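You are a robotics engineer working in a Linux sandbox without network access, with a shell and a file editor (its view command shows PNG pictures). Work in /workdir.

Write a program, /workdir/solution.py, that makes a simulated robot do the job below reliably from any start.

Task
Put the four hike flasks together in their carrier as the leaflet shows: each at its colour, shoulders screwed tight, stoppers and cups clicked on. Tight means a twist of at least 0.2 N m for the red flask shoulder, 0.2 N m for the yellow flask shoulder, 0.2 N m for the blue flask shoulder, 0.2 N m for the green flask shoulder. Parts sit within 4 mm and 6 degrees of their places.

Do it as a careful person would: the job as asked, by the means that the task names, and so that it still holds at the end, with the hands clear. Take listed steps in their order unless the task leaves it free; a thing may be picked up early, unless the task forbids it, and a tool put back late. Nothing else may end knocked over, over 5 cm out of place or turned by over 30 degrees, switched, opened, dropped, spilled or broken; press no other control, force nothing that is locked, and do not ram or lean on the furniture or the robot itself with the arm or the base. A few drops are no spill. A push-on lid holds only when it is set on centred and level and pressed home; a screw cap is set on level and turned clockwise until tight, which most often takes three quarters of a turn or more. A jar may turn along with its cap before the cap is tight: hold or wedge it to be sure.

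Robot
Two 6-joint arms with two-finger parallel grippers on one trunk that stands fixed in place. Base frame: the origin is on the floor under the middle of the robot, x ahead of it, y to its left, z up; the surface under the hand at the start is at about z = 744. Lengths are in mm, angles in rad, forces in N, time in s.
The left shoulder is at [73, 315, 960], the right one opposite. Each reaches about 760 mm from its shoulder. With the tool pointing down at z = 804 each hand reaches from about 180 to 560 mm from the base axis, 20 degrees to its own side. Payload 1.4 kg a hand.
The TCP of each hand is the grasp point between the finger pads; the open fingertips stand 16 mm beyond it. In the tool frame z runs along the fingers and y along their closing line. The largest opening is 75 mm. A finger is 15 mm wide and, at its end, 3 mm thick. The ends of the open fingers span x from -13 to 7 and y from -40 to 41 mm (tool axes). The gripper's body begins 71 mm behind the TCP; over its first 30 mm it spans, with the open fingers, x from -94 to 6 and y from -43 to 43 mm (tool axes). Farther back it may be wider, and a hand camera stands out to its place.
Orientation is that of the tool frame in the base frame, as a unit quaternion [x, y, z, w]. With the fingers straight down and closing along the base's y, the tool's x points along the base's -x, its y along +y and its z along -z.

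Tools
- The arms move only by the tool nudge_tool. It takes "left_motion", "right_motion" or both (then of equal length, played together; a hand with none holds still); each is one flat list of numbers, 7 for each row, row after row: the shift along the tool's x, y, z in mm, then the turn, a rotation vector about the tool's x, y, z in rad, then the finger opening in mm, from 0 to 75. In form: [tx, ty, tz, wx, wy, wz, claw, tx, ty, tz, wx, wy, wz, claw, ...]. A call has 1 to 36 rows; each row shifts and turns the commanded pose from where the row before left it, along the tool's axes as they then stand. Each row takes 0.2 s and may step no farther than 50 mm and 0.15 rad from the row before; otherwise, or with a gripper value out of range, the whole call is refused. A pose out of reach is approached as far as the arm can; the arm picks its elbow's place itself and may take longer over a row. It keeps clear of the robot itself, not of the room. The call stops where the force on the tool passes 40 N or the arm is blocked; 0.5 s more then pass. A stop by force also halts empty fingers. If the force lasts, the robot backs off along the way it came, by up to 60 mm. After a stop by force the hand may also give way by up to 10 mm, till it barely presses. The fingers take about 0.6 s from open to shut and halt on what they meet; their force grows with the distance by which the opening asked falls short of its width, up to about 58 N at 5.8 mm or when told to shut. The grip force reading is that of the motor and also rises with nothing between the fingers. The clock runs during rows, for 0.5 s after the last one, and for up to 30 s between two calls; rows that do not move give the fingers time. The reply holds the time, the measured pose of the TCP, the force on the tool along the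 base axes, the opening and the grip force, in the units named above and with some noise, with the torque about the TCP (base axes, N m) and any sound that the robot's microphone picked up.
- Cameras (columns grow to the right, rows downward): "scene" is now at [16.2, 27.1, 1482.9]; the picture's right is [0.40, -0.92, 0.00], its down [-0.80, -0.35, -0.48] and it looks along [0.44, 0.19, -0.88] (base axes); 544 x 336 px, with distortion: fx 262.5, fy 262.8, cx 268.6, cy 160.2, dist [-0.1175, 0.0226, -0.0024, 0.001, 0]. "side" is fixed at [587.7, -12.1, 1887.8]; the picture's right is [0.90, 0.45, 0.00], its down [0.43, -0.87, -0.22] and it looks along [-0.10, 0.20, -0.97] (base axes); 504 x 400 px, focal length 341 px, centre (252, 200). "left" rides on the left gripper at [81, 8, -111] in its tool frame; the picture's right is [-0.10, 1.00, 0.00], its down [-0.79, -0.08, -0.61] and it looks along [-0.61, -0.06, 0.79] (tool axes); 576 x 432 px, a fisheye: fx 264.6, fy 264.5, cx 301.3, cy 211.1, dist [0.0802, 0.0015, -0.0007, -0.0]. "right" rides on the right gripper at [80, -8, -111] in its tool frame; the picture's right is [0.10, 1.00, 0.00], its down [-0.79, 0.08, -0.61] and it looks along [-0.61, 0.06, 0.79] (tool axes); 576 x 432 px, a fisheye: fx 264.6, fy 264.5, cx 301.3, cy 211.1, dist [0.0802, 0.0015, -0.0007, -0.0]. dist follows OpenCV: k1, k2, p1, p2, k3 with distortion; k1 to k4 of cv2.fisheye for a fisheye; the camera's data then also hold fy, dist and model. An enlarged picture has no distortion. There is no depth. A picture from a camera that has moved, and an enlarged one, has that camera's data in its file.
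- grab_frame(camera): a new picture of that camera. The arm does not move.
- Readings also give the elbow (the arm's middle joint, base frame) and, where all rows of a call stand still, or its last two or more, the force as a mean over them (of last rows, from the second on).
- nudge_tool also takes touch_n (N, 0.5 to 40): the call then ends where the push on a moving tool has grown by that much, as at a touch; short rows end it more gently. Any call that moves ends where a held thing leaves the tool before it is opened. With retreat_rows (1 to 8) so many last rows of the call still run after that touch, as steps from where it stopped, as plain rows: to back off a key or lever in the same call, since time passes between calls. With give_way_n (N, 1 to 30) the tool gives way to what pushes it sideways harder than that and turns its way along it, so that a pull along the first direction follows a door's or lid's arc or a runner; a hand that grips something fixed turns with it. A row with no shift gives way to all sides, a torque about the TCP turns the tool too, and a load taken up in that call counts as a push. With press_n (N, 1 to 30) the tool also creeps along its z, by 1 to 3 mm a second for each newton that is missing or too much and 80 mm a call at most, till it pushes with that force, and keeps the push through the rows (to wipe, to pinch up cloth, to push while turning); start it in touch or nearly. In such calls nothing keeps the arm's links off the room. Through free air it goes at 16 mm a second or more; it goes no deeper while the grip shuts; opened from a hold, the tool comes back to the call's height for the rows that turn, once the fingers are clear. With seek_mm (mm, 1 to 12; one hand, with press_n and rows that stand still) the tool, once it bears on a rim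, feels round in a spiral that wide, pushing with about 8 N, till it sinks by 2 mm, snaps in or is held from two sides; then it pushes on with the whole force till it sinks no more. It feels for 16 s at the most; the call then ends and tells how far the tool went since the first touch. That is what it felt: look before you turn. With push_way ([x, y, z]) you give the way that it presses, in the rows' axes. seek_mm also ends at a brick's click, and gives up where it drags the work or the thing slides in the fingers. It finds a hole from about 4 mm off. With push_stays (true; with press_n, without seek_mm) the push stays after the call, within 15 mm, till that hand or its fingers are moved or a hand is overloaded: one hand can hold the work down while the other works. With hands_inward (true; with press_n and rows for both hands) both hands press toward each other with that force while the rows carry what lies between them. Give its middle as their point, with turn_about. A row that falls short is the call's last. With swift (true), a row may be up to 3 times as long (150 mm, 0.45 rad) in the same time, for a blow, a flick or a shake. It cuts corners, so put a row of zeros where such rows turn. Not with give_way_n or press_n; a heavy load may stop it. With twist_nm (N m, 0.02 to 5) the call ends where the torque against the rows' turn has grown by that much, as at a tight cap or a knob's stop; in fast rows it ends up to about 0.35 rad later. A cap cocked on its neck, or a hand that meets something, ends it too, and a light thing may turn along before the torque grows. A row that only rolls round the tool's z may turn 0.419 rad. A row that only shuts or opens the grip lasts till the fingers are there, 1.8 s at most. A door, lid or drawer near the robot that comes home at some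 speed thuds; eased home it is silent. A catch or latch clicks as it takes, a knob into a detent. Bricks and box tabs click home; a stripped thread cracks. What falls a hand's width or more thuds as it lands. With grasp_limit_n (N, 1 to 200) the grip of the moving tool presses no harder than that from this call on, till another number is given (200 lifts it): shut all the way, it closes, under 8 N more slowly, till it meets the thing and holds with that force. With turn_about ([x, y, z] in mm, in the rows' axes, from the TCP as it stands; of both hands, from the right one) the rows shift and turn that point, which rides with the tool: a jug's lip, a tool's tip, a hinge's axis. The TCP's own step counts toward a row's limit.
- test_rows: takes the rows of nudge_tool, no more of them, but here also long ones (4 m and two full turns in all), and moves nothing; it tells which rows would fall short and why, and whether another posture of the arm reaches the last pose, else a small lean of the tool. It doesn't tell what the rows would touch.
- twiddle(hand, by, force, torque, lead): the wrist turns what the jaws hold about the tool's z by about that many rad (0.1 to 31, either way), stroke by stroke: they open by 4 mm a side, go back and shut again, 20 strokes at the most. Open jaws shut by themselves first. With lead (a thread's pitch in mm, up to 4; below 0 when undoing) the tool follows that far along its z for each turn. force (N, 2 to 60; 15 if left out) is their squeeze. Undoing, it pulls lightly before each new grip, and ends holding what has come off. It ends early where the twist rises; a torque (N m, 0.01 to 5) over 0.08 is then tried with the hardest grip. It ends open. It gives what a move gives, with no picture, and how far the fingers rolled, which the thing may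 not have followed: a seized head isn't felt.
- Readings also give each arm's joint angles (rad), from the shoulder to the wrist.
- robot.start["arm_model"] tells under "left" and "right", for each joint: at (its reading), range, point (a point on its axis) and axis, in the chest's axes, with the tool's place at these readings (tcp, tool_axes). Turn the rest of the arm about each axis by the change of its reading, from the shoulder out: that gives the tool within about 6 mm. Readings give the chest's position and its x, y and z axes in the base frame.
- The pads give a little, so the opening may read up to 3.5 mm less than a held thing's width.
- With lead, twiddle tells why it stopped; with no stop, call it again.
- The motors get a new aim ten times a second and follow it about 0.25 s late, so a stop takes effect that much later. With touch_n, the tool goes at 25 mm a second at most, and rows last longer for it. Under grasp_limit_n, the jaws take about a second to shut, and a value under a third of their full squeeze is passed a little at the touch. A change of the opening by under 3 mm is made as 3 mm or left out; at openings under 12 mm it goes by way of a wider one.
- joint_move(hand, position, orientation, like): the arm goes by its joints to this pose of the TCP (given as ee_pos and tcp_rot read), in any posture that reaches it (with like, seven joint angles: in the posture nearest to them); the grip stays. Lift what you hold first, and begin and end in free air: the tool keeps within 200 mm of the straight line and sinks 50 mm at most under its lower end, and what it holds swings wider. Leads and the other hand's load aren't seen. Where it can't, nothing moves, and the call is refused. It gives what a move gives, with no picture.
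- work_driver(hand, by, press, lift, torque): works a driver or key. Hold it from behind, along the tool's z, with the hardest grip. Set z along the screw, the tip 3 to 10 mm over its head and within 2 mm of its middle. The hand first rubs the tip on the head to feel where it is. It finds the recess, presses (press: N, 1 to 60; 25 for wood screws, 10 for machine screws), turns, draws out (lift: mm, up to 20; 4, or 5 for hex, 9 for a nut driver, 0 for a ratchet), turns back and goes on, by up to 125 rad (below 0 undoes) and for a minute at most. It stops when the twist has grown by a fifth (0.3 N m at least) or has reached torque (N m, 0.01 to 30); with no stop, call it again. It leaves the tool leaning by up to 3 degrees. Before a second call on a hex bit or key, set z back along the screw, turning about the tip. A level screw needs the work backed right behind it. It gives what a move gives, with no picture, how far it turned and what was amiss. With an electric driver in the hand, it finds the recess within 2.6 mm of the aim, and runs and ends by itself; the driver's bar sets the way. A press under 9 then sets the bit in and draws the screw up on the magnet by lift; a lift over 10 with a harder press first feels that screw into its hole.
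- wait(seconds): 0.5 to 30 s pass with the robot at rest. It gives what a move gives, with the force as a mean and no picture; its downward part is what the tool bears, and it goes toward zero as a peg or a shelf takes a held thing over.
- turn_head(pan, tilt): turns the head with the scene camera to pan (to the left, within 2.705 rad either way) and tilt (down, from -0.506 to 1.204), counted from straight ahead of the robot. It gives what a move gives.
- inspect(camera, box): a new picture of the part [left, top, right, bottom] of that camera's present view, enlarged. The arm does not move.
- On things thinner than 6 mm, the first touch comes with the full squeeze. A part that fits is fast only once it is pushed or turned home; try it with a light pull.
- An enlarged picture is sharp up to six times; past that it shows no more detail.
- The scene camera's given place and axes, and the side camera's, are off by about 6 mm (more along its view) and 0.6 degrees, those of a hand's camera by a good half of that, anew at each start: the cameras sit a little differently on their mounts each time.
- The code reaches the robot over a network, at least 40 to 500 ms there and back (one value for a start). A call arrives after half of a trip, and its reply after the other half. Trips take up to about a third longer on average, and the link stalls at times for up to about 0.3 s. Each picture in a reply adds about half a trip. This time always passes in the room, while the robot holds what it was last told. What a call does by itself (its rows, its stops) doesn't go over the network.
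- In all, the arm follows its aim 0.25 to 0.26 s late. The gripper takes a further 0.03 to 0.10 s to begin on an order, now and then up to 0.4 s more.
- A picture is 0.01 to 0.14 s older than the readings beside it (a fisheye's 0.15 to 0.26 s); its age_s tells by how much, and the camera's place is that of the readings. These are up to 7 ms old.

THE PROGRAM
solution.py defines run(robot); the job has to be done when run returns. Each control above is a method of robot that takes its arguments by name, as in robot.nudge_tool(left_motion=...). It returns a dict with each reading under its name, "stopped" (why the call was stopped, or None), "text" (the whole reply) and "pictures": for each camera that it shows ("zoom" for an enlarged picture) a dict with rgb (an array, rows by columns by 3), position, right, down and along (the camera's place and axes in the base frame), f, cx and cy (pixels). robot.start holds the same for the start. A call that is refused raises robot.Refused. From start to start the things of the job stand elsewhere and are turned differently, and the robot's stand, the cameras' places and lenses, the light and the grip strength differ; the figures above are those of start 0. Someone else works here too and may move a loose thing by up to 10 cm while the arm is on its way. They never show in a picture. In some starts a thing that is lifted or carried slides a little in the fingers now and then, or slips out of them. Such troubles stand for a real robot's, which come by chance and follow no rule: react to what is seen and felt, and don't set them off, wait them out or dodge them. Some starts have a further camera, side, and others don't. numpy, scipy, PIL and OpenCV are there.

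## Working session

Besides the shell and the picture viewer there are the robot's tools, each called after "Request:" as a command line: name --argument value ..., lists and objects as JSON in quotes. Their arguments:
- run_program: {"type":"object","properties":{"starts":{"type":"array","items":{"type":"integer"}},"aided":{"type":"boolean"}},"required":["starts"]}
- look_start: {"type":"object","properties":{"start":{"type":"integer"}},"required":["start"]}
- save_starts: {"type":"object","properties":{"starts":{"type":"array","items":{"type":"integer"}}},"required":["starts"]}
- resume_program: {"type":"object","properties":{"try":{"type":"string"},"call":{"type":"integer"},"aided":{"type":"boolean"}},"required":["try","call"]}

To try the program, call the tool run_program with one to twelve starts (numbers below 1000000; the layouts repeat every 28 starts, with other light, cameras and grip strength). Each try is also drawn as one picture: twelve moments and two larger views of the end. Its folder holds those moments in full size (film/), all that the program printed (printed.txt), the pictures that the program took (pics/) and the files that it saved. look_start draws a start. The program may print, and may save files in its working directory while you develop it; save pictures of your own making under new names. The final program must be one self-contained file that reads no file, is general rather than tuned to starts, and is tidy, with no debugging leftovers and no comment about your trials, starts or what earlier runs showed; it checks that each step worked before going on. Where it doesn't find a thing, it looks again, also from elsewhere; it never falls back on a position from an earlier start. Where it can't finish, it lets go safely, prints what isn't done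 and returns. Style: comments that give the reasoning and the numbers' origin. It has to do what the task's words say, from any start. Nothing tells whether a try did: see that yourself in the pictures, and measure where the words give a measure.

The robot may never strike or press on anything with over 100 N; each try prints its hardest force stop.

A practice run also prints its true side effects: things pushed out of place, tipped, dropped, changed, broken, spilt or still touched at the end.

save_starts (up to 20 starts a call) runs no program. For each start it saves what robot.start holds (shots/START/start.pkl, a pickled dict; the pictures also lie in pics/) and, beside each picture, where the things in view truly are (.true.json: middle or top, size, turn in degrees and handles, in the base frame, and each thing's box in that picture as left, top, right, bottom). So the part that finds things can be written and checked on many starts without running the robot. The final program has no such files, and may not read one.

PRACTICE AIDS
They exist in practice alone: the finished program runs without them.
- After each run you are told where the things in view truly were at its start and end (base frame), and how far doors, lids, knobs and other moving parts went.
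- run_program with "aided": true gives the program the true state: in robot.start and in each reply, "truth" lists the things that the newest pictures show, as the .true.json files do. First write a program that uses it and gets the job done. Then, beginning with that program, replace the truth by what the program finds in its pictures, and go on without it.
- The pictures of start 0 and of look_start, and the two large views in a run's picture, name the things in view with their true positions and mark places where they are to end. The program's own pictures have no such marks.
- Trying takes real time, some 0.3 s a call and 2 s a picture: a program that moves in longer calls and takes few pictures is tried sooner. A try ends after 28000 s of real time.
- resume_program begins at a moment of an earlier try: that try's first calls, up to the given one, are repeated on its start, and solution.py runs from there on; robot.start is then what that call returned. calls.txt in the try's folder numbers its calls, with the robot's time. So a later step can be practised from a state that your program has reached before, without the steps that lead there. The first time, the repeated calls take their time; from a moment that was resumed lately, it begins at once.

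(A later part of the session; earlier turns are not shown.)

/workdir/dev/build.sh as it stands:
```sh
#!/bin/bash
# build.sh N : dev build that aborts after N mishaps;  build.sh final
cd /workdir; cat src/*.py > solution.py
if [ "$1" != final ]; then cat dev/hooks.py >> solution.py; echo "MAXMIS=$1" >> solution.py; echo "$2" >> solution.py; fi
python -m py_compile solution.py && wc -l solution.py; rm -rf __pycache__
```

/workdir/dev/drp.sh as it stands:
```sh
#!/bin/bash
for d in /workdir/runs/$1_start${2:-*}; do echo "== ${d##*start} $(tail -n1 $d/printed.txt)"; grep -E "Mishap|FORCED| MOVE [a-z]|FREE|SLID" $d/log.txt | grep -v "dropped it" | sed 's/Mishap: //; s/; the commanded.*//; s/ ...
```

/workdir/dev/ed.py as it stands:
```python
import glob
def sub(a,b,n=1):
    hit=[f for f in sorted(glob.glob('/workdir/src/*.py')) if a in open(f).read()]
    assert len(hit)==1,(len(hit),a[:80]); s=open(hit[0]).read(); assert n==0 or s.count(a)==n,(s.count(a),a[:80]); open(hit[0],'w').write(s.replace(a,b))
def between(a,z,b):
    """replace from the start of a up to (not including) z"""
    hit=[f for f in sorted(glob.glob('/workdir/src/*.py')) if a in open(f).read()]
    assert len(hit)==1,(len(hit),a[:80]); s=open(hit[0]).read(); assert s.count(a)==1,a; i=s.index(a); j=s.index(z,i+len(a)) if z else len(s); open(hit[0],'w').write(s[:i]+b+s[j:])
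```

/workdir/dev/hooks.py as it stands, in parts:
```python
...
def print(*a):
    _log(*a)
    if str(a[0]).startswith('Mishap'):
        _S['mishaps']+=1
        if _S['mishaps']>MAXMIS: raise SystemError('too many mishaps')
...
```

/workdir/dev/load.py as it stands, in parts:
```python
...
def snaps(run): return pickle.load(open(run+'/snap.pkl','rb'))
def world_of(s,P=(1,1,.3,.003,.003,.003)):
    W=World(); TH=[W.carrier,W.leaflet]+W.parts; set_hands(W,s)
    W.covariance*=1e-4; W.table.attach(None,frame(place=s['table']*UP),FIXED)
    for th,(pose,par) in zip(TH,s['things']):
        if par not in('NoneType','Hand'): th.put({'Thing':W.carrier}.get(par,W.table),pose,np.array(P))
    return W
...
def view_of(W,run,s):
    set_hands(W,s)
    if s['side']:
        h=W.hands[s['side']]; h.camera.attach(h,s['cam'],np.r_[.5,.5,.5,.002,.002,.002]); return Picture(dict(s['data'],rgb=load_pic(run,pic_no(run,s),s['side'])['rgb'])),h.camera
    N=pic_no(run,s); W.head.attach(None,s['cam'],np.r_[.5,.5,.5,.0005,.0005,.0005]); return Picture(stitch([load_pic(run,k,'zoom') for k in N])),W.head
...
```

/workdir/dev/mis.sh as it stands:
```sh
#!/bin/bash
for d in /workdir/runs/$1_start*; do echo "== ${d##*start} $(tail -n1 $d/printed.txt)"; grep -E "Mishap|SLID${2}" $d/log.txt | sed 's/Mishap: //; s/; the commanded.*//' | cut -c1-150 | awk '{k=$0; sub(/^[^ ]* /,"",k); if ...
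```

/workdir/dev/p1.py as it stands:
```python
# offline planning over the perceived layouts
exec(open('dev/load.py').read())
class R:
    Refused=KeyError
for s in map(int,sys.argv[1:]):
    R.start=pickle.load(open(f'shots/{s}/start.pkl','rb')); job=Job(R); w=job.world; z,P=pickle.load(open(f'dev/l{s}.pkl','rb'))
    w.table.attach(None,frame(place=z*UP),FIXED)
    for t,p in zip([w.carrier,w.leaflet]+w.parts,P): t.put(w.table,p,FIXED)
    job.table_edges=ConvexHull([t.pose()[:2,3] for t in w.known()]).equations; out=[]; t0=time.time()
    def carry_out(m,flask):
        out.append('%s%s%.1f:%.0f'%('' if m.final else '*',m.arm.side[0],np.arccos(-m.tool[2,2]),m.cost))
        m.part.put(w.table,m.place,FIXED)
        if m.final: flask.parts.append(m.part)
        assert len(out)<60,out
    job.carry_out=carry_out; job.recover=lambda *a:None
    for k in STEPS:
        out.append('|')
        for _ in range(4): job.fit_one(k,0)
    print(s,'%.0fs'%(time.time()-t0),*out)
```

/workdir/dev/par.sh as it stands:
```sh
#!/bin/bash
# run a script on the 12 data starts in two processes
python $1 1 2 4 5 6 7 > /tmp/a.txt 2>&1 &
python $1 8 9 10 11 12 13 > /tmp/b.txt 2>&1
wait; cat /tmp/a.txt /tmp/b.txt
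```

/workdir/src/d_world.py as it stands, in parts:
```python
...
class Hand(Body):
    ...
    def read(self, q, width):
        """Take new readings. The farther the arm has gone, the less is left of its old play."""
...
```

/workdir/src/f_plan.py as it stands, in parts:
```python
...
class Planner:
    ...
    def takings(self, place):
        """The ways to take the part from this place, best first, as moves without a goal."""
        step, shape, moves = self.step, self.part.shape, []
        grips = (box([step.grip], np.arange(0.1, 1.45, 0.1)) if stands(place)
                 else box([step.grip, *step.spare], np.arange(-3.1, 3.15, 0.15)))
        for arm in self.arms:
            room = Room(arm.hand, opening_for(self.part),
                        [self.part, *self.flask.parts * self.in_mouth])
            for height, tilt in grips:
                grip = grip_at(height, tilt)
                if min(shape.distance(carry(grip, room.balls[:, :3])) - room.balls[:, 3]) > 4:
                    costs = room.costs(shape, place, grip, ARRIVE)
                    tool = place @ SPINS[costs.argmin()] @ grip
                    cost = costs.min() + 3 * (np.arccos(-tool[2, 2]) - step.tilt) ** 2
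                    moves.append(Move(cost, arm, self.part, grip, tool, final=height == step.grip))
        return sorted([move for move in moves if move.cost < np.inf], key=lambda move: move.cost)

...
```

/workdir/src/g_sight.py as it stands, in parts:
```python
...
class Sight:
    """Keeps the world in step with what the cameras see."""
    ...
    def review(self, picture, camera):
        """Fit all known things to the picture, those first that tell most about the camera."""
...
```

```bash
cd /workdir && python - <<'E'
exec(open('dev/ed.py').read())
sub("[self.part, *self.flask.parts * self.in_mouth])","[self.part] + (self.flask.parts if self.in_mouth else []))")
E
timeout 500 dev/par.sh dev/p1.py | cut -c1-250; dev/build.sh 9 "MAXREAL=3000"
```

```text
1 26s | l0.5:1 l0.5:1 l0.5:2 l0.7:5 | l0.8:3 l0.9:5 *r0.6:6 l0.7:2 *r0.9:6 l0.6:2 | l0.5:5 l0.5:6 l0.5:7 l0.6:9 | l0.6:3 l0.5:3 l0.5:2 l0.6:4 | l0.5:2 l0.6:3 l0.7:4 *r0.5:6 l0.5:2
2 24s | l0.5:1 l0.6:1 l0.7:3 l1.0:8 | r1.0:6 l0.9:7 *r0.8:6 l0.7:2 *r0.9:6 l0.6:2 | l0.5:5 l0.4:6 l0.5:6 l0.6:10 | l0.5:2 l0.5:2 l0.5:2 l0.5:2 | l0.5:2 l0.5:2 l0.5:3 l0.6:3
4 19s | l0.5:1 l0.5:1 l0.6:2 l0.8:6 | l0.7:2 l0.7:3 l0.8:3 l0.8:4 | l0.4:4 l0.4:5 l0.4:6 l0.5:6 | l0.5:2 l0.4:2 l0.4:2 l0.5:2 | l0.5:2 l0.5:2 l0.5:2 l0.5:2
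5 17s | l0.5:1 l0.7:2 l0.6:2 l0.9:6 | l0.8:3 l0.7:2 l0.8:3 l1.0:7 | l0.4:4 l0.4:6 l0.6:7 l0.6:9 | l0.6:3 l0.5:2 l0.5:2 l0.5:2 | l0.5:2 l0.5:2 l0.6:3 l0.7:4
6 17s | l0.5:1 l0.6:1 l0.6:2 l0.8:5 | l0.8:3 l0.7:2 l1.0:6 l1.0:7 | l0.5:6 l0.5:7 l0.6:7 l0.6:8 | l0.6:2 l0.5:2 l0.5:2 l0.5:2 | l0.6:3 l0.6:3 l0.6:4 l0.6:4
7 18s | l0.5:1 l0.6:1 l0.5:1 l0.7:2 | l0.7:2 l0.8:3 l0.9:4 l1.0:7 | l0.3:4 l0.3:5 l0.1:6 l0.5:8 | l0.5:1 l0.4:1 l0.4:1 l0.3:2 | l0.4:1 l0.6:2 l0.5:2 l0.4:3
8 22s | l0.5:1 l0.5:1 l0.5:1 l0.7:3 | r0.7:2 l0.7:3 l0.9:5 *r0.7:5 l0.6:1 | l0.3:4 l0.4:5 l0.3:5 l0.5:6 | l0.5:2 l0.5:1 l0.5:2 l0.5:2 | l0.5:2 l0.5:2 l0.5:2 l0.6:3
9 18s | l0.5:1 l0.7:2 l0.9:4 *l1.2:7 l0.5:2 | l0.7:2 l0.9:5 l0.9:4 l1.0:7 | l0.5:5 l0.5:5 l0.4:6 l0.5:6 | l0.5:2 l0.5:2 l0.5:2 l0.5:2 | l0.5:2 l0.5:2 l0.5:3 l0.6:3
10 22s | l0.6:1 l0.6:1 l0.6:2 l0.9:6 | l0.8:3 l0.8:5 l1.0:7 *r0.6:6 l0.7:2 | l0.6:6 l0.5:7 l0.6:8 l0.6:10 | l0.7:3 l0.6:2 l0.6:2 l0.5:2 | l0.6:3 l0.7:4 l0.6:4 l0.9:7
11 23s | l0.5:1 l0.5:1 l0.7:4 l1.0:7 | l0.8:3 l1.1:9 *r1.2:8 l0.7:2 *r0.6:6 l0.7:2 | l0.5:5 l0.5:6 l0.5:7 l0.6:8 | l0.6:2 l0.5:2 l0.5:3 l0.5:2 | l0.5:2 l0.6:3 l0.6:3 l0.6:3
12 30s | l0.5:1 l0.6:1 l0.7:3 *l1.1:7 r0.6:2 | r0.8:3 r0.9:5 *r1.0:7 l0.7:2 *r0.7:6 l0.7:2 | l0.5:5 l0.5:6 l0.6:8 l0.7:10 | r0.6:3 l0.6:2 l0.5:2 l0.5:2 | l0.6:3 l0.6:3 r0.7:3 l0.6:3
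13 23s | l0.5:1 l0.5:1 l0.5:2 *l1.1:7 l0.5:1 | l0.7:2 l0.7:2 l0.9:5 *r0.7:5 l0.5:1 | l0.3:4 l0.4:5 l0.4:6 l0.5:6 | l0.5:2 l0.5:1 l0.4:2 l0.4:1 | l0.4:2 l0.4:2 l0.5:2 l0.6:3
2170 solution.py
```

Request:
run_program --starts '[1,13,56,57,58,59,61,62,64,65,66,69]' --aided true

```text
start 1: the program ran to its end; ended at 2431 s after 782 calls; force stops 0; side effects: none; picture: runs/040_start1/film.png
truly, at the start (base frame, mm): flask carrier middle [565.0, 193.0, 752.0], turned -86.0 degrees; red flask case middle [468.0, 427.0, 794.0], turned -49.0 degrees; flask liner middle [649.0, -17.0, 805.0], turned -17.0 degrees; yellow flask case middle [592.0, 478.0, 794.0], turned -169.0 degrees; flask liner middle [512.0, -311.0, 805.0], turned -67.0 degrees; blue flask case middle [442.0, 631.0, 794.0], turned 83.0 degrees; flask liner middle [679.0, -133.0, 805.0], turned -70.0 degrees; green flask case middle [672.0, 293.0, 794.0], turned 161.0 degrees; flask liner middle [540.0, -53.0, 805.0], turned -32.0 degrees; red flask shoulder middle [319.0, 510.0, 752.0], turned -36.0 degrees; flask stopper middle [559.0, 399.0, 747.0], turned 124.0 degrees; red flask cup middle [552.0, -221.0, 755.0], turned -83.0 degrees; yellow flask shoulder middle [391.0, 196.0, 752.0], turned 16.0 degrees; flask stopper middle [469.0, 248.0, 747.0], turned -86.0 degrees; yellow flask cup middle [433.0, -103.0, 755.0], turned 42.0 degrees; blue flask shoulder middle [426.0, 517.0, 752.0], turned -166.0 degrees
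truly, at the end (base frame, mm): flask carrier middle [565.0, 192.0, 752.0], turned -87.0 degrees; red flask case middle [567.0, 314.0, 801.0], turned 143.0 degrees; flask liner middle [578.0, 154.0, 817.0], turned -164.0 degrees; yellow flask case middle [573.0, 234.0, 801.0], turned -45.0 degrees; flask liner middle [568.0, 315.0, 817.0], turned -152.0 degrees; blue flask case middle [577.0, 154.0, 801.0], turned -120.0 degrees; flask liner middle [574.0, 234.0, 817.0], turned 152.0 degrees; green flask case middle [583.0, 73.0, 801.0], turned 86.0 degrees; flask liner middle [583.0, 74.0, 817.0], turned -22.0 degrees; red flask shoulder middle [567.0, 314.0, 872.0], turned 115.0 degrees; flask stopper middle [559.0, 399.0, 747.0], turned 124.0 degrees; red flask cup middle [552.0, -221.0, 755.0], turned -83.0 degrees; yellow flask shoulder middle [573.0, 234.0, 872.0], turned -133.0 degrees; flask stopper middle [469.0, 248.0, 747.0], turned -86.0 degrees; yellow flask cup middle [433.0, -103.0, 755.0], turned 42.0 degrees; blue flask shoulder middle [577.0, 154.0, 872.0], turned 9.0 degrees
too long
[3, 3, 3, 2] mishaps 1 real 3002

start 13: the program did not end by itself; ended at 122 s after 49 calls; force stops 0; side effects: none; picture: runs/040_start13/film.png
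truly, at the start (base frame, mm): flask carrier middle [559.0, 249.0, 755.0], turned 100.0 degrees; red flask case middle [481.0, 648.0, 798.0], turned 83.0 degrees; flask liner middle [590.0, -17.0, 808.0], turned -83.0 degrees; yellow flask case middle [432.0, 508.0, 798.0], turned -86.0 degrees; flask liner middle [523.0, 8.0, 808.0], turned -170.0 degrees; blue flask case middle [654.0, 709.0, 798.0], turned 53.0 degrees; flask liner middle [575.0, -240.0, 808.0], turned 28.0 degrees; green flask case middle [374.0, 714.0, 798.0], turned 161.0 degrees; flask liner middle [579.0, -145.0, 808.0], turned 167.0 degrees; red flask shoulder middle [328.0, 520.0, 755.0], turned -54.0 degrees; flask stopper middle [381.0, 386.0, 750.0], turned -125.0 degrees; red flask cup middle [489.0, -148.0, 759.0], turned 86.0 degrees; yellow flask shoulder middle [306.0, 319.0, 755.0], turned 77.0 degrees; flask stopper middle [394.0, 277.0, 750.0], turned -155.0 degrees; yellow flask cup middle [398.0, -45.0, 759.0], turned 125.0 degrees; blue flask shoulder middle [306.0, 620.0, 755.0], turned -99.0 degrees
truly, at the end (base frame, mm): flask carrier middle [559.0, 249.0, 755.0], turned 100.0 degrees; red flask case middle [481.0, 648.0, 798.0], turned 83.0 degrees; flask liner middle [590.0, -17.0, 808.0], turned -83.0 degrees; yellow flask case middle [432.0, 508.0, 798.0], turned -86.0 degrees; flask liner middle [523.0, 8.0, 808.0], turned -170.0 degrees; blue flask case middle [654.0, 709.0, 798.0], turned 53.0 degrees; flask liner middle [575.0, -240.0, 808.0], turned 28.0 degrees; green flask case middle [374.0, 714.0, 798.0], turned 161.0 degrees; flask liner middle [579.0, -145.0, 808.0], turned 167.0 degrees; red flask shoulder middle [328.0, 520.0, 755.0], turned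 -54.0 degrees; flask stopper middle [381.0, 386.0, 750.0], turned -125.0 degrees; red flask cup middle [489.0, -148.0, 759.0], turned 86.0 degrees; yellow flask shoulder middle [306.0, 319.0, 755.0], turned 77.0 degrees; flask stopper middle [394.0, 277.0, 750.0], turned -155.0 degrees; yellow flask cup middle [398.0, -45.0, 759.0], turned 125.0 degrees; blue flask shoulder middle [306.0, 620.0, 755.0], turned -99.0 degrees

start 56: the program ran to its end; ended at 2158 s after 738 calls; force stops 0; side effects: flask shoulder green is still touched; picture: runs/040_start56/film.png
truly, at the start (base frame, mm): flask carrier middle [492.0, 189.0, 769.0], turned -88.0 degrees; red flask case middle [518.0, 518.0, 811.0], turned 1.0 degrees; flask liner middle [502.0, -258.0, 822.0], turned 17.0 degrees; yellow flask case middle [533.0, 414.0, 811.0], turned 107.0 degrees; flask liner middle [607.0, 141.0, 822.0], turned 63.0 degrees; blue flask case middle [328.0, 557.0, 811.0], turned -89.0 degrees; flask liner middle [491.0, -172.0, 822.0], turned -16.0 degrees; green flask case middle [625.0, 663.0, 811.0], turned 148.0 degrees; flask liner middle [509.0, -71.0, 822.0], turned -71.0 degrees; red flask shoulder middle [311.0, 469.0, 769.0], turned -5.0 degrees; flask stopper middle [426.0, 406.0, 764.0], turned 69.0 degrees; red flask cup middle [332.0, -217.0, 772.0], turned -93.0 degrees; yellow flask shoulder middle [275.0, 269.0, 769.0], turned 17.0 degrees; flask stopper middle [365.0, 265.0, 764.0], turned -75.0 degrees; yellow flask cup middle [307.0, -98.0, 772.0], turned 30.0 degrees; blue flask shoulder middle [236.0, 580.0, 769.0], turned -11.0 degrees
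truly, at the end (base frame, mm): flask carrier middle [492.0, 188.0, 769.0], turned -88.0 degrees; red flask case middle [497.0, 310.0, 818.0], turned -159.0 degrees; flask liner middle [497.0, 309.0, 834.0], turned -100.0 degrees; yellow flask case middle [501.0, 230.0, 818.0], turned -104.0 degrees; flask liner middle [507.0, 69.0, 834.0], turned -52.0 degrees; blue flask case middle [504.0, 150.0, 818.0], turned 43.0 degrees; flask liner middle [500.0, 230.0, 834.0], turned -105.0 degrees; green flask case middle [507.0, 70.0, 818.0], turned 49.0 degrees; flask liner middle [504.0, 150.0, 834.0], turned 137.0 degrees; red flask shoulder middle [497.0, 310.0, 889.0], turned 138.0 degrees; flask stopper middle [426.0, 406.0, 764.0], turned 69.0 degrees; red flask cup middle [332.0, -217.0, 772.0], turned -93.0 degrees; yellow flask shoulder middle [501.0, 230.0, 889.0], turned -43.0 degrees; flask stopper middle [365.0, 265.0, 764.0], turned -75.0 degrees; yellow flask cup middle [307.0, -98.0, 772.0], turned 30.0 degrees; blue flask shoulder middle [504.0, 150.0, 889.0], turned 125.0 degrees
too long
[3, 3, 3, 2] mishaps 1 real 3007

start 57: the program ran to its end; ended at 2165 s after 779 calls; force stops 0; side effects: none; picture: runs/040_start57/film.png
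truly, at the start (base frame, mm): flask carrier middle [565.0, 193.0, 757.0], turned -86.0 degrees; red flask case middle [468.0, 427.0, 800.0], turned -49.0 degrees; flask liner middle [649.0, -17.0, 810.0], turned -17.0 degrees; yellow flask case middle [592.0, 478.0, 800.0], turned -169.0 degrees; flask liner middle [512.0, -311.0, 810.0], turned -67.0 degrees; blue flask case middle [442.0, 631.0, 800.0], turned 83.0 degrees; flask liner middle [679.0, -133.0, 810.0], turned -70.0 degrees; green flask case middle [672.0, 293.0, 800.0], turned 161.0 degrees; flask liner middle [540.0, -53.0, 810.0], turned -32.0 degrees; red flask shoulder middle [319.0, 510.0, 757.0], turned -36.0 degrees; flask stopper middle [559.0, 399.0, 752.0], turned 124.0 degrees; red flask cup middle [552.0, -221.0, 761.0], turned -83.0 degrees; yellow flask shoulder middle [391.0, 196.0, 757.0], turned 16.0 degrees; flask stopper middle [469.0, 248.0, 752.0], turned -86.0 degrees; yellow flask cup middle [433.0, -103.0, 761.0], turned 42.0 degrees; blue flask shoulder middle [426.0, 517.0, 757.0], turned -166.0 degrees
truly, at the end (base frame, mm): flask carrier middle [565.0, 192.0, 757.0], turned -87.0 degrees; red flask case middle [568.0, 314.0, 807.0], turned 133.0 degrees; flask liner middle [578.0, 154.0, 822.0], turned -164.0 degrees; yellow flask case middle [573.0, 234.0, 807.0], turned -51.0 degrees; flask liner middle [569.0, 314.0, 822.0], turned -160.0 degrees; blue flask case middle [578.0, 153.0, 807.0], turned -124.0 degrees; flask liner middle [573.0, 233.0, 822.0], turned 165.0 degrees; green flask case middle [582.0, 74.0, 807.0], turned 5.0 degrees; flask liner middle [581.0, 74.0, 822.0], turned -102.0 degrees; red flask shoulder middle [568.0, 314.0, 878.0],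 turned 120.0 degrees; flask stopper middle [559.0, 399.0, 752.0], turned 124.0 degrees; red flask cup middle [552.0, -221.0, 761.0], turned -83.0 degrees; yellow flask shoulder middle [573.0, 234.0, 878.0], turned -134.0 degrees; flask stopper middle [581.0, 74.0, 897.0], turned -111.0 degrees; yellow flask cup middle [433.0, -103.0, 761.0], turned 42.0 degrees; blue flask shoulder middle [578.0, 153.0, 878.0], turned 4.0 degrees
too long
[3, 3, 4, 4] mishaps 0 real 3002

start 58: the program did not end by itself; ended at 100 s after 43 calls; force stops 0; side effects: none; picture: runs/040_start58/film.png
truly, at the start (base frame, mm): flask carrier middle [557.0, 217.0, 753.0], turned -95.0 degrees; red flask case middle [528.0, 474.0, 795.0], turned -173.0 degrees; flask liner middle [434.0, -285.0, 806.0], turned 62.0 degrees; yellow flask case middle [689.0, 380.0, 795.0], turned -173.0 degrees; flask liner middle [675.0, -194.0, 806.0], turned -131.0 degrees; blue flask case middle [721.0, 535.0, 795.0], turned -7.0 degrees; flask liner middle [678.0, -102.0, 806.0], turned -148.0 degrees; green flask case middle [509.0, 587.0, 795.0], turned -143.0 degrees; flask liner middle [680.0, 57.0, 806.0], turned -153.0 degrees; red flask shoulder middle [383.0, 551.0, 753.0], turned -107.0 degrees; flask stopper middle [461.0, 351.0, 748.0], turned -102.0 degrees; red flask cup middle [328.0, -98.0, 756.0], turned 106.0 degrees; yellow flask shoulder middle [360.0, 300.0, 753.0], turned 146.0 degrees; flask stopper middle [448.0, 298.0, 748.0], turned -74.0 degrees; yellow flask cup middle [456.0, -39.0, 756.0], turned -129.0 degrees; blue flask shoulder middle [527.0, 726.0, 753.0], turned 138.0 degrees
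truly, at the end (base frame, mm): flask carrier middle [557.0, 217.0, 753.0], turned -95.0 degrees; red flask case middle [528.0, 474.0, 795.0], turned -173.0 degrees; flask liner middle [434.0, -285.0, 806.0], turned 62.0 degrees; yellow flask case middle [689.0, 380.0, 795.0], turned -173.0 degrees; flask liner middle [675.0, -194.0, 806.0], turned -131.0 degrees; blue flask case middle [721.0, 535.0, 795.0], turned -7.0 degrees; flask liner middle [678.0, -102.0, 806.0], turned -148.0 degrees; green flask case middle [509.0, 587.0, 795.0], turned -143.0 degrees; flask liner middle [680.0, 57.0, 806.0], turned -153.0 degrees; red flask shoulder middle [383.0, 551.0, 753.0], turned -107.0 degrees; flask stopper middle [461.0, 351.0, 748.0], turned -102.0 degrees; red flask cup middle [328.0, -98.0, 756.0], turned 106.0 degrees; yellow flask shoulder middle [360.0, 300.0, 753.0], turned 146.0 degrees; flask stopper middle [448.0, 298.0, 748.0], turned -74.0 degrees; yellow flask cup middle [456.0, -39.0, 756.0], turned -129.0 degrees; blue flask shoulder middle [527.0, 726.0, 753.0], turned 138.0 degrees

start 59: the simulator could not run this start; take another

start 61: the simulator could not run this start; take another

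start 62: the program ran to its end; ended at 2263 s after 801 calls; force stops 0; side effects: flask shoulder green is still touched; picture: runs/040_start62/film.png
truly, at the start (base frame, mm): flask carrier middle [584.0, 264.0, 758.0], turned -90.0 degrees; red flask case middle [419.0, 478.0, 801.0], turned -66.0 degrees; flask liner middle [658.0, -65.0, 811.0], turned 76.0 degrees; yellow flask case middle [529.0, 529.0, 801.0], turned -1.0 degrees; flask liner middle [490.0, -57.0, 811.0], turned 123.0 degrees; blue flask case middle [652.0, 573.0, 801.0], turned 136.0 degrees; flask liner middle [584.0, -149.0, 811.0], turned -18.0 degrees; green flask case middle [417.0, 634.0, 801.0], turned 94.0 degrees; flask liner middle [432.0, -164.0, 811.0], turned 97.0 degrees; red flask shoulder middle [326.0, 528.0, 758.0], turned 18.0 degrees; flask stopper middle [475.0, 361.0, 753.0], turned -76.0 degrees; red flask cup middle [330.0, -126.0, 762.0], turned -107.0 degrees; yellow flask shoulder middle [360.0, 333.0, 758.0], turned 159.0 degrees; flask stopper middle [485.0, 286.0, 753.0], turned 10.0 degrees; yellow flask cup middle [448.0, 33.0, 762.0], turned -69.0 degrees; blue flask shoulder middle [273.0, 669.0, 758.0], turned 143.0 degrees
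truly, at the end (base frame, mm): flask carrier middle [584.0, 263.0, 758.0], turned -90.0 degrees; red flask case middle [593.0, 384.0, 808.0], turned -143.0 degrees; flask liner middle [594.0, 304.0, 823.0], turned 32.0 degrees; yellow flask case middle [593.0, 304.0, 808.0], turned -45.0 degrees; flask liner middle [596.0, 142.0, 824.0], turned 129.0 degrees; blue flask case middle [593.0, 224.0, 808.0], turned -29.0 degrees; flask liner middle [593.0, 385.0, 823.0], turned -15.0 degrees; green flask case middle [595.0, 142.0, 809.0], turned 20.0 degrees; flask liner middle [592.0, 224.0, 823.0], turned -10.0 degrees; red flask shoulder middle [593.0, 384.0, 878.0], turned -87.0 degrees; flask stopper middle [475.0, 361.0, 753.0], turned -76.0 degrees; red flask cup middle [330.0, -126.0, 762.0], turned -107.0 degrees; yellow flask shoulder middle [593.0, 304.0, 878.0], turned 72.0 degrees; flask stopper middle [485.0, 286.0, 753.0], turned 10.0 degrees; yellow flask cup middle [448.0, 33.0, 762.0], turned -69.0 degrees; blue flask shoulder middle [593.0, 224.0, 878.0], turned -60.0 degrees
too long
[3, 3, 3, 2] mishaps 1 real 3005

start 64: the program ran to its end; ended at 2157 s after 745 calls; force stops 0; side effects: flask stopper3 is still touched; picture: runs/040_start64/film.png
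truly, at the start (base frame, mm): flask carrier middle [501.0, 144.0, 759.0], turned -94.0 degrees; red flask case middle [562.0, 397.0, 801.0], turned -58.0 degrees; flask liner middle [625.0, -232.0, 812.0], turned 104.0 degrees; yellow flask case middle [518.0, 546.0, 801.0], turned -94.0 degrees; flask liner middle [546.0, -152.0, 812.0], turned -131.0 degrees; blue flask case middle [678.0, 410.0, 801.0], turned -76.0 degrees; flask liner middle [614.0, 17.0, 812.0], turned 12.0 degrees; green flask case middle [622.0, 238.0, 801.0], turned 134.0 degrees; flask liner middle [510.0, -293.0, 812.0], turned 37.0 degrees; red flask shoulder middle [339.0, 423.0, 759.0], turned 148.0 degrees; flask stopper middle [411.0, 280.0, 754.0], turned -109.0 degrees; red flask cup middle [369.0, -252.0, 762.0], turned -55.0 degrees; yellow flask shoulder middle [298.0, 198.0, 759.0], turned -112.0 degrees; flask stopper middle [397.0, 214.0, 754.0], turned -81.0 degrees; yellow flask cup middle [436.0, -123.0, 762.0], turned 75.0 degrees; blue flask shoulder middle [359.0, 618.0, 759.0], turned -50.0 degrees
truly, at the end (base frame, mm): flask carrier middle [501.0, 144.0, 759.0], turned -94.0 degrees; red flask case middle [520.0, 264.0, 808.0], turned 133.0 degrees; flask liner middle [519.0, 264.0, 824.0], turned 18.0 degrees; yellow flask case middle [515.0, 183.0, 808.0], turned -15.0 degrees; flask liner middle [514.0, 183.0, 824.0], turned 69.0 degrees; blue flask case middle [508.0, 104.0, 808.0], turned 48.0 degrees; flask liner middle [508.0, 103.0, 824.0], turned -169.0 degrees; green flask case middle [502.0, 24.0, 808.0], turned -46.0 degrees; flask liner middle [502.0, 24.0, 824.0], turned -68.0 degrees; red flask shoulder middle [520.0, 264.0, 879.0], turned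 -64.0 degrees; flask stopper middle [502.0, 24.0, 898.0], turned -138.0 degrees; red flask cup middle [369.0, -252.0, 762.0], turned -55.0 degrees; yellow flask shoulder middle [515.0, 183.0, 879.0], turned 109.0 degrees; flask stopper middle [508.0, 103.0, 898.0], turned -118.0 degrees; yellow flask cup middle [436.0, -123.0, 762.0], turned 75.0 degrees; blue flask shoulder middle [508.0, 104.0, 879.0], turned 71.0 degrees
too long
[3, 3, 4, 4] mishaps 0 real 3004

start 65: the simulator could not run this start; take another

start 66: the program ran to its end; ended at 2226 s after 847 calls; force stops 0; side effects: flask shoulder green is still touched; picture: runs/040_start66/film.png
truly, at the start (base frame, mm): flask carrier middle [594.0, 191.0, 758.0], turned -92.0 degrees; red flask case middle [597.0, 504.0, 801.0], turned -19.0 degrees; flask liner middle [713.0, 172.0, 811.0], turned -113.0 degrees; yellow flask case middle [560.0, 631.0, 801.0], turned 144.0 degrees; flask liner middle [579.0, -226.0, 811.0], turned 169.0 degrees; blue flask case middle [718.0, 463.0, 801.0], turned 92.0 degrees; flask liner middle [660.0, -89.0, 811.0], turned 38.0 degrees; green flask case middle [422.0, 658.0, 801.0], turned -140.0 degrees; flask liner middle [420.0, -118.0, 811.0], turned 100.0 degrees; red flask shoulder middle [368.0, 479.0, 758.0], turned -1.0 degrees; flask stopper middle [482.0, 323.0, 753.0], turned -99.0 degrees; red flask cup middle [487.0, -257.0, 762.0], turned -16.0 degrees; yellow flask shoulder middle [411.0, 258.0, 758.0], turned -75.0 degrees; flask stopper middle [454.0, 105.0, 753.0], turned -98.0 degrees; yellow flask cup middle [323.0, -77.0, 762.0], turned 10.0 degrees; blue flask shoulder middle [484.0, 525.0, 758.0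], turned -95.0 degrees
truly, at the end (base frame, mm): flask carrier middle [593.0, 191.0, 758.0], turned -92.0 degrees; red flask case middle [608.0, 311.0, 808.0], turned -115.0 degrees; flask liner middle [602.0, 152.0, 823.0], turned 149.0 degrees; yellow flask case middle [605.0, 232.0, 808.0], turned 83.0 degrees; flask liner middle [606.0, 232.0, 823.0], turned 158.0 degrees; blue flask case middle [601.0, 152.0, 808.0], turned -124.0 degrees; flask liner middle [609.0, 311.0, 823.0], turned 6.0 degrees; green flask case middle [597.0, 70.0, 808.0], turned 154.0 degrees; flask liner middle [596.0, 70.0, 823.0], turned 112.0 degrees; red flask shoulder middle [608.0, 311.0, 878.0], turned -109.0 degrees; flask stopper middle [482.0, 323.0, 753.0], turned -99.0 degrees; red flask cup middle [487.0, -257.0, 762.0], turned -16.0 degrees; yellow flask shoulder middle [605.0, 232.0, 878.0], turned -133.0 degrees; flask stopper middle [454.0, 105.0, 753.0], turned -98.0 degrees; yellow flask cup middle [323.0, -77.0, 762.0], turned 10.0 degrees; blue flask shoulder middle [601.0, 152.0, 878.0], turned 143.0 degrees
too long
[3, 3, 3, 2] mishaps 2 real 3004

start 69: the simulator could not run this start; take another
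```

```bash
cd /workdir; dev/mis.sh 040
```

```text
== 1 [3, 3, 3, 2] mishaps 1 real 3002
163/528 the left arm stopped in row 7 (left hand): the held thing left the tool
== 13 
== 56 [3, 3, 3, 2] mishaps 1 real 3007
710/2091 the left arm does not reach [508.  84. 948.].
== 57 [3, 3, 4, 4] mishaps 0 real 3002
== 58 
== 59 
== 61 
== 62 [3, 3, 3, 2] mishaps 1 real 3005
269/778 the left arm stopped in row 7 (left hand): the held thing left the tool
== 64 [3, 3, 4, 4] mishaps 0 real 3004
== 65 
== 66 [3, 3, 3, 2] mishaps 2 real 3004
138/360 the left arm stopped in row 11 (left hand): the held thing left the tool
265/678 the blue case is no longer where it was.
== 69 
```

```bash
cd /workdir && free -m; cat /sys/fs/cgroup/memory.max /sys/fs/cgroup/memory.peak /sys/fs/cgroup/memory.events 2>&1; dmesg 2>/dev/null | tail -5 | cut -c1-200; df -h /workdir | tail -1; ls runs/040_start59 runs/040_start13 | head -30 | tr '\n' ' '; cat runs/040_start13/printed.txt; dev/drp.sh 040 '[16]*' | grep -A4 "left the tool"
```

```text
               total        used        free      shared  buff/cache   available
Mem:            3984         393        3344          13         496        3591
Swap:              0           0           0
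cat: /sys/fs/cgroup/memory.max: No such file or directory
cat: /sys/fs/cgroup/memory.peak: No such file or directory
cat: /sys/fs/cgroup/memory.events: No such file or directory
/dev/vda        252G  8.8G   73G  11% /
runs/040_start13: calls.txt film film.png log.txt pics printed.txt solution.py v0014.jpg v0017.jpg v0020.jpg v0023.jpg v0026.jpg v0029.jpg v0034.jpg v0037.jpg v0040.jpg v0043.jpg v0046.jpg  runs/040_start59: log.txt pics printed.txt solution.py v0014.jpg v0017.jpg v0020.jpg v0023.jpg v0026.jpg 163 the left arm stopped in row 7 (left hand): the held thing left the tool
215 FREE 28 12 liner est[535. -49. 804.] err[ 0 -0 -1] tilt 3.1/0 2.88/3 0.58/179 0.19/113
261 FREE 30 9 liner est[534. -47. 803.] err[ 0 0 -1] tilt 1.5/0 3.55/1 1.13/180 -0.15/90
261 MOVE liner -> green left c 2.8
291 MOVE liner -> blue left c 4.6
--
269 the left arm stopped in row 7 (left hand): the held thing left the tool
321 FREE 25 12 liner est[644. -59. 809.] err[-3 2 -1] tilt 3.4/0 3.67/3 1.13/177 0.61/86
368 FREE 27 10 liner est[646. -60. 808.] err[-2 0 -2] tilt 3.1/0 3.51/3 0.91/178 -0.13/90
368 MOVE liner -> yellow left c 8.4
401 MOVE yellow shoulder -> yellow left c 6.0
--
138 the left arm stopped in row 11 (left hand): the held thing left the tool
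189 FREE 25 12 blue case est[716. 346. 769.] err[-10 -1 0] tilt 94.6/90 2.31/95 1.73/88 0.98/119
237 FREE 27 11 blue case est[722. 347. 766.] err[-5 0 -2] tilt 90.3/90 2.32/90 1.81/89 -0.24/180
237 MOVE blue case -> [396 389 766] left c 19.3
265 the blue case is no longer where it was.
```

```bash
cd /workdir && awk -F/ '$1>=690' runs/040_start56/log.txt | grep -v "TRUE MOVE" | sed 's/green shoulder//g; s/  */ /g' | cut -c1-130 | head -24; echo; awk -F/ '$1>=245 && $1<=310' runs/040_start66/log.txt | grep -v "settle" | sed 's/blue case//g; s/  */ /g' | cut -c1-130 | head -24
```

```text
690/2033 stroke 11.4 0.13 0 8 [ 1. -1.2]
695/2045 look 10/10 est[506. 69. 889.] tilt 0.0
697/2054 settle x2 [-0.1 -0.6 0.1] [-0. -7. 3. -5. -1. 2.]
698/2056 closed 58.9 pad in part [-0.4 -0.3 14.6] est[506. 68. 889.] tilt 0.2
699/2063 stroke 13.5 0.33 0 8 [ 1.3 -2.3]
704/2072 look 10/10 est[507. 69. 888.] tilt 0.1
706/2081 settle x2 [ 0.4 -0. 1.9] [-0. -5. -9. 3. 2. 1.]
707/2083 closed 58.3 pad in part [ 0.3 -0.3 16.4] est[507. 70. 888.] tilt 0.1
708/2086 stroke 13.5 0.65 0 28 [ 8. -10.6]
710/2091 Mishap: the left arm does not reach [508. 84. 948.].
725/2110 look 20/21 est[508. 71. 885.] tilt 0.0
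725/2110 MOVE -> green left tilt 0.5 cost 5.6 real 2978
729/2132 look 9/10 est[506. 71. 886.] tilt 0.0
730/2137 settle x1 [-0.3 -1.5 -2.4] [ 1. -11. -6. 3. -2. 3.]
732/2143 settle x1 [0.9 1.3 1.8] [-1. -8. -7. 3. 1. 3.]
733/2143 look 7/8 est[506. 70. 887.] tilt 0.0
735/2152 settle x2 [ 0.5 -0.2 1.7] [-1. -1. -5. 2. 2. 1.]
736/2154 closed 58.6 pad in part [ 0.2 -0.4 16.2] est[507. 70. 887.] tilt 0.1

245/624 look 0/1 est[723. 348. 765.] err[-23.9 -4.9 -2.6] tilt 90.4/90
246/627 TRUE MOVE (5, 'blue flask case') [747.0, 353.0, 768.0] -> [741.0, 338.0, 768.0] 90
246/627 closed 59.2 pad in part [ 0. 0. 25.2] est[724. 350. 766.] err[-17. 11.5 -1.5] tilt 90.2/90
250/637 look 5/6 :0.22GONE est[367. 333. 798.] err[-1.4 17.3 4.6] tilt 90.5/94
256/654 look 4/5 :0.38 est[365. 337. 775.] err[-1.7 16.6 2.9] tilt 90.1/92
260/666 look 4/5 :0.28GONE est[366. 336. 776.] err[-2. 15.7 3.4] tilt 90.2/93
260/666 lined case TRUE rel well [-233.6 169.3 -34.6] tilt 93
265/678 look 8/9 est[361. 321. 766.] err[-3.2 3.1 -1.8] tilt 90.0/90
265/678 Mishap: the is no longer where it was.
279/691 look 22/22 est[361. 321. 766.] err[-3.4 2.8 -1.8] tilt 90.0/90
279/691 MOVE -> [440. 620. 736.4] left tilt 0.5 cost 8.8 real 1362
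283/717 look 10/11 est[361. 320. 766.] err[-3.5 2.3 -1.8] tilt 90.0/90
287/727 look 8/8 est[361. 320. 766.] err[-3.9 1.9 -1.8] tilt 90.0/90
288/730 closed 58.0 pad in part [-0.3 -0.1 62.9] est[361. 320. 766.] err[-3.7 2.3 -1.7] tilt 90.1/90
293/744 look 3/3 :0.99 est[435. 617. 829.] err[-3.9 3.7 0.3] tilt 0.7/1
298/757 look 3/3 :0.92 est[440. 621. 808.] err[-4. 3.5 0.2] tilt 0.3/1
298/757 lined case TRUE rel well [-157.6 466.3 0.4] tilt 1
303/770 look 3/3 est[443. 624. 799.] err[-4.4 3.7 -1.9] tilt 0.0/0
303/770 DONE est[443. 624. 799.] err[-4.4 3.7 -1.9] tilt 0.0/0
303/770 MOVE -> blue left tilt 0.6 cost 2.3 real 1424
306/775 look 2/2 est[443. 623. 799.] err[-4.3 3.1 -1.9] tilt 0.0/0
```

```bash
cd /workdir && cat > /tmp/pr.py <<'E'
exec(open('dev/load.py').read())
import cProfile,pstats
run='runs/040_start57'; S=[s for s in snaps(run) if s['side']][12::14]
def go():
    for s in S:
        W=world_of(s); pic,cam=view_of(W,run,s); sight=Sight.__new__(Sight); sight.world=W; sight.calibrated={cam}; sight.review(pic,cam)
cProfile.run('go()','/tmp/p'); print(len(S)); pstats.Stats('/tmp/p').sort_stats('cumtime').print_stats(22)
E
python /tmp/pr.py | grep -v "^$" | cut -c1-130 | sed 's/.workdir.//'
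```

```text
10
Mon Jan  4 13:31:48 2027    /tmp/p
         2799864 function calls (2789591 primitive calls) in 6.008 seconds
   Ordered by: cumulative time
   List reduced from 743 to 22 due to restriction <22>
   ncalls  tottime  percall  cumtime  percall filename:lineno(function)
     21/1    0.000    0.000    6.008    6.008 {built-in method builtins.exec}
        1    0.000    0.000    6.007    6.007 <string>:1(<module>)
        1    0.006    0.006    6.007    6.007 /tmp/pr.py:4(go)
       10    0.001    0.000    5.585    0.558 src/g_sight.py:37(review)
      212    0.001    0.000    5.555    0.026 src/d_world.py:190(match)
      212    0.002    0.000    5.375    0.025 src/d_world.py:287(__init__)
      741    0.043    0.000    2.934    0.004 src/d_world.py:304(redraw)
      102    0.068    0.001    2.546    0.025 src/d_world.py:326(capture)
      741    0.054    0.000    2.338    0.003 src/c_vision.py:139(__init__)
      529    0.005    0.000    2.203    0.004 src/d_world.py:321(move_to)
       97    0.049    0.001    2.073    0.021 src/d_world.py:356(fit)
      141    0.222    0.002    1.204    0.009 src/c_vision.py:179(edge_scores)
     1082    0.055    0.000    1.095    0.001 src/c_vision.py:165(shown)
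      238    0.050    0.000    0.812    0.003 src/c_vision.py:185(colour_scores)
     5041    0.507    0.000    0.688    0.000 src/b_shapes.py:38(hides)
      636    0.207    0.000    0.625    0.001 src/b_shapes.py:56(contour)
      141    0.434    0.003    0.593    0.004 src/c_vision.py:78(edge_maps)
      428    0.438    0.001    0.469    0.001 src/c_vision.py:72(look_up)
      741    0.003    0.000    0.382    0.001 src/d_world.py:301(relative)
2501/1482    0.029    0.000    0.380    0.000 src/d_world.py:41(columns)
       10    0.000    0.000    0.377    0.038 <string>:46(view_of)
    20122    0.133    0.000    0.367    0.000 src/c_vision.py:157(may_hide)
```

```bash
cd /workdir && for d in runs/040_start* runs/032_start*; do echo -n "${d##*start}: "; grep -E "stroke| closed" $d/log.txt | grep -B2 " 0 28 " | grep -v "^--" | awk '/closed/{match($0,/part \[[^]]*\]/); n=split(substr($0,RSTART+6,RLENGTH-7),a," "); printf "pad%s ",a[n]} /stroke/{s=$0; sub(/.*\[/,"[",s); gsub(/ +/," ",s); if($6==8) printf "%s:%s ",$3,$4; else printf "%s%s | ",$4,s}'; echo; done | grep pad
```

```text
1: 14.7:0.33 pad13.5 0.72[ 5.8 -8.2] | 14.7:0.28 pad15.4 0.76[ 4.1 -8.4] | 14.3:0.29 pad15.3 0.64[ 6.8 -10.1] | 
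56: 14.7:0.3 pad14.3 0.62[ 6.4 -9.3] | 14.8:0.35 pad14.6 0.64[ 5.3 -8. ] | 13.9:0.26 pad14. 0.65[ 3.9 -7.9] | 13.5:0.33 pad16.4 0.65[ 8. -10.6] | 
57: 14.7:0.3 pad13.8 0.64[ 6.4 -9.1] | 14.7:0.28 pad14.7 0.72[ 5.1 -9.1] | 14.4:0.31 pad13.5 0.52[ 4.9 -9.6] | 13.4:0.33 pad14.4 0.67[ 6.5 -13.5] | 
62: 13.1:0.38 pad13.8 0.63[ 10.7 -12.2] | 13.1:0.29 pad15.9 0.59[ 8.6 -13.5] | 14.4:0.36 pad15.2 0.65[ 10.1 -13.6] | 
64: 14.7:0.23 pad12.8 0.62[ 4. -5.9] | 14.7:0.22 pad13.9 0.63[ 7. -7.9] | 14.9:0.33 pad14.7 0.58[ 3.6 -6.2] | 14.4:0.31 pad14.6 0.65[ 8.6 -9.2] | 
66: 13.3:0.3 pad14.3 0.6[ 6.2 -11.2] | 13.3:0.3 pad12.5 0.58[ 8.7 -12.2] | 13.1:0.33 pad13.9 0.71[ 7.1 -9.7] | 
0: 14.9:0.31 pad15.2 0.44[ 4.9 -8.9] | 14.8:0.36 pad13.3 0.71[ 3.6 -6.2] | 14.3:0.34 pad14.5 0.62[ 8.5 -8.1] | 13.9:0.28 pad12.7 0.62[ 3.9 -7. ] | 
10: 13.3:0.3 pad13.6 0.63[ 8.4 -11.3] | 13.2:0.33 pad15.5 0.66[ 6.4 -10.8] | 13.1:0.35 pad16.2 0.74[ 7.1 -14.6] | 13.2:0.29 pad16.4 0.67[ 8.2 -16.6] | 
11: 13.1:0.28 pad13.8 0.67[ 9.5 -13. ] | 13.1:0.33 pad14.9 0.6[ 7.7 -9.8] | 13.6:0.29 pad13.2 0.58[ 8.6 -8.9] | 13.4:0.37 pad13.2 0.59[ 7.2 -13.4] | 
12: 13.6:0.37 pad15.3 0.48[ 5.9 -9.7] | 14.4:0.28 pad14.2 0.6[ 7.8 -11. ] | 13.1:0.28 pad15. 0.63[ 6.8 -10.7] | 13.2:0.3 pad13.3 0.56[ 9.1 -17.9] | 
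3: 14.9:0.27 pad12.8 0.6[ 3.8 -6.8] | 14.9:0.29 pad16.1 0.67[ 5. -8.] | 14.9:0.27 pad15.4 0.6[ 3.9 -6.3] | 13.2:0.18 pad15.5 0.53[ 3.7 -6.2] | 
4: 14.8:0.33 pad14.4 0.62[ 2.8 -7.9] | 14.8:0.29 pad13.8 0.58[ 6.3 -9. ] | 14.8:0.26 pad15.1 0.58[ 3.2 -9.2] | 13.6:0.22 pad12.6 0.66[ 5.8 -9.2] | 
7: 13.7:0.27 pad13.9 0.74[ 2.2 -5.3] | 13.7:0.28 pad13.9 0.67[ 4.1 -6.5] | 14.2:0.34 pad13.5 0.54[ 5.7 -7.1] | 14.7:0.32 pad15.7 0.72[ 5. -8.7] | 
```

```bash
cd /workdir && dev/build.sh 9 "MAXREAL=6000"; python /tmp/pr.py | head -4
```

```text
2183 solution.py
10
Mon Jan  4 13:32:23 2027    /tmp/p

         2799954 function calls (2789671 primitive calls) in 6.118 seconds
```

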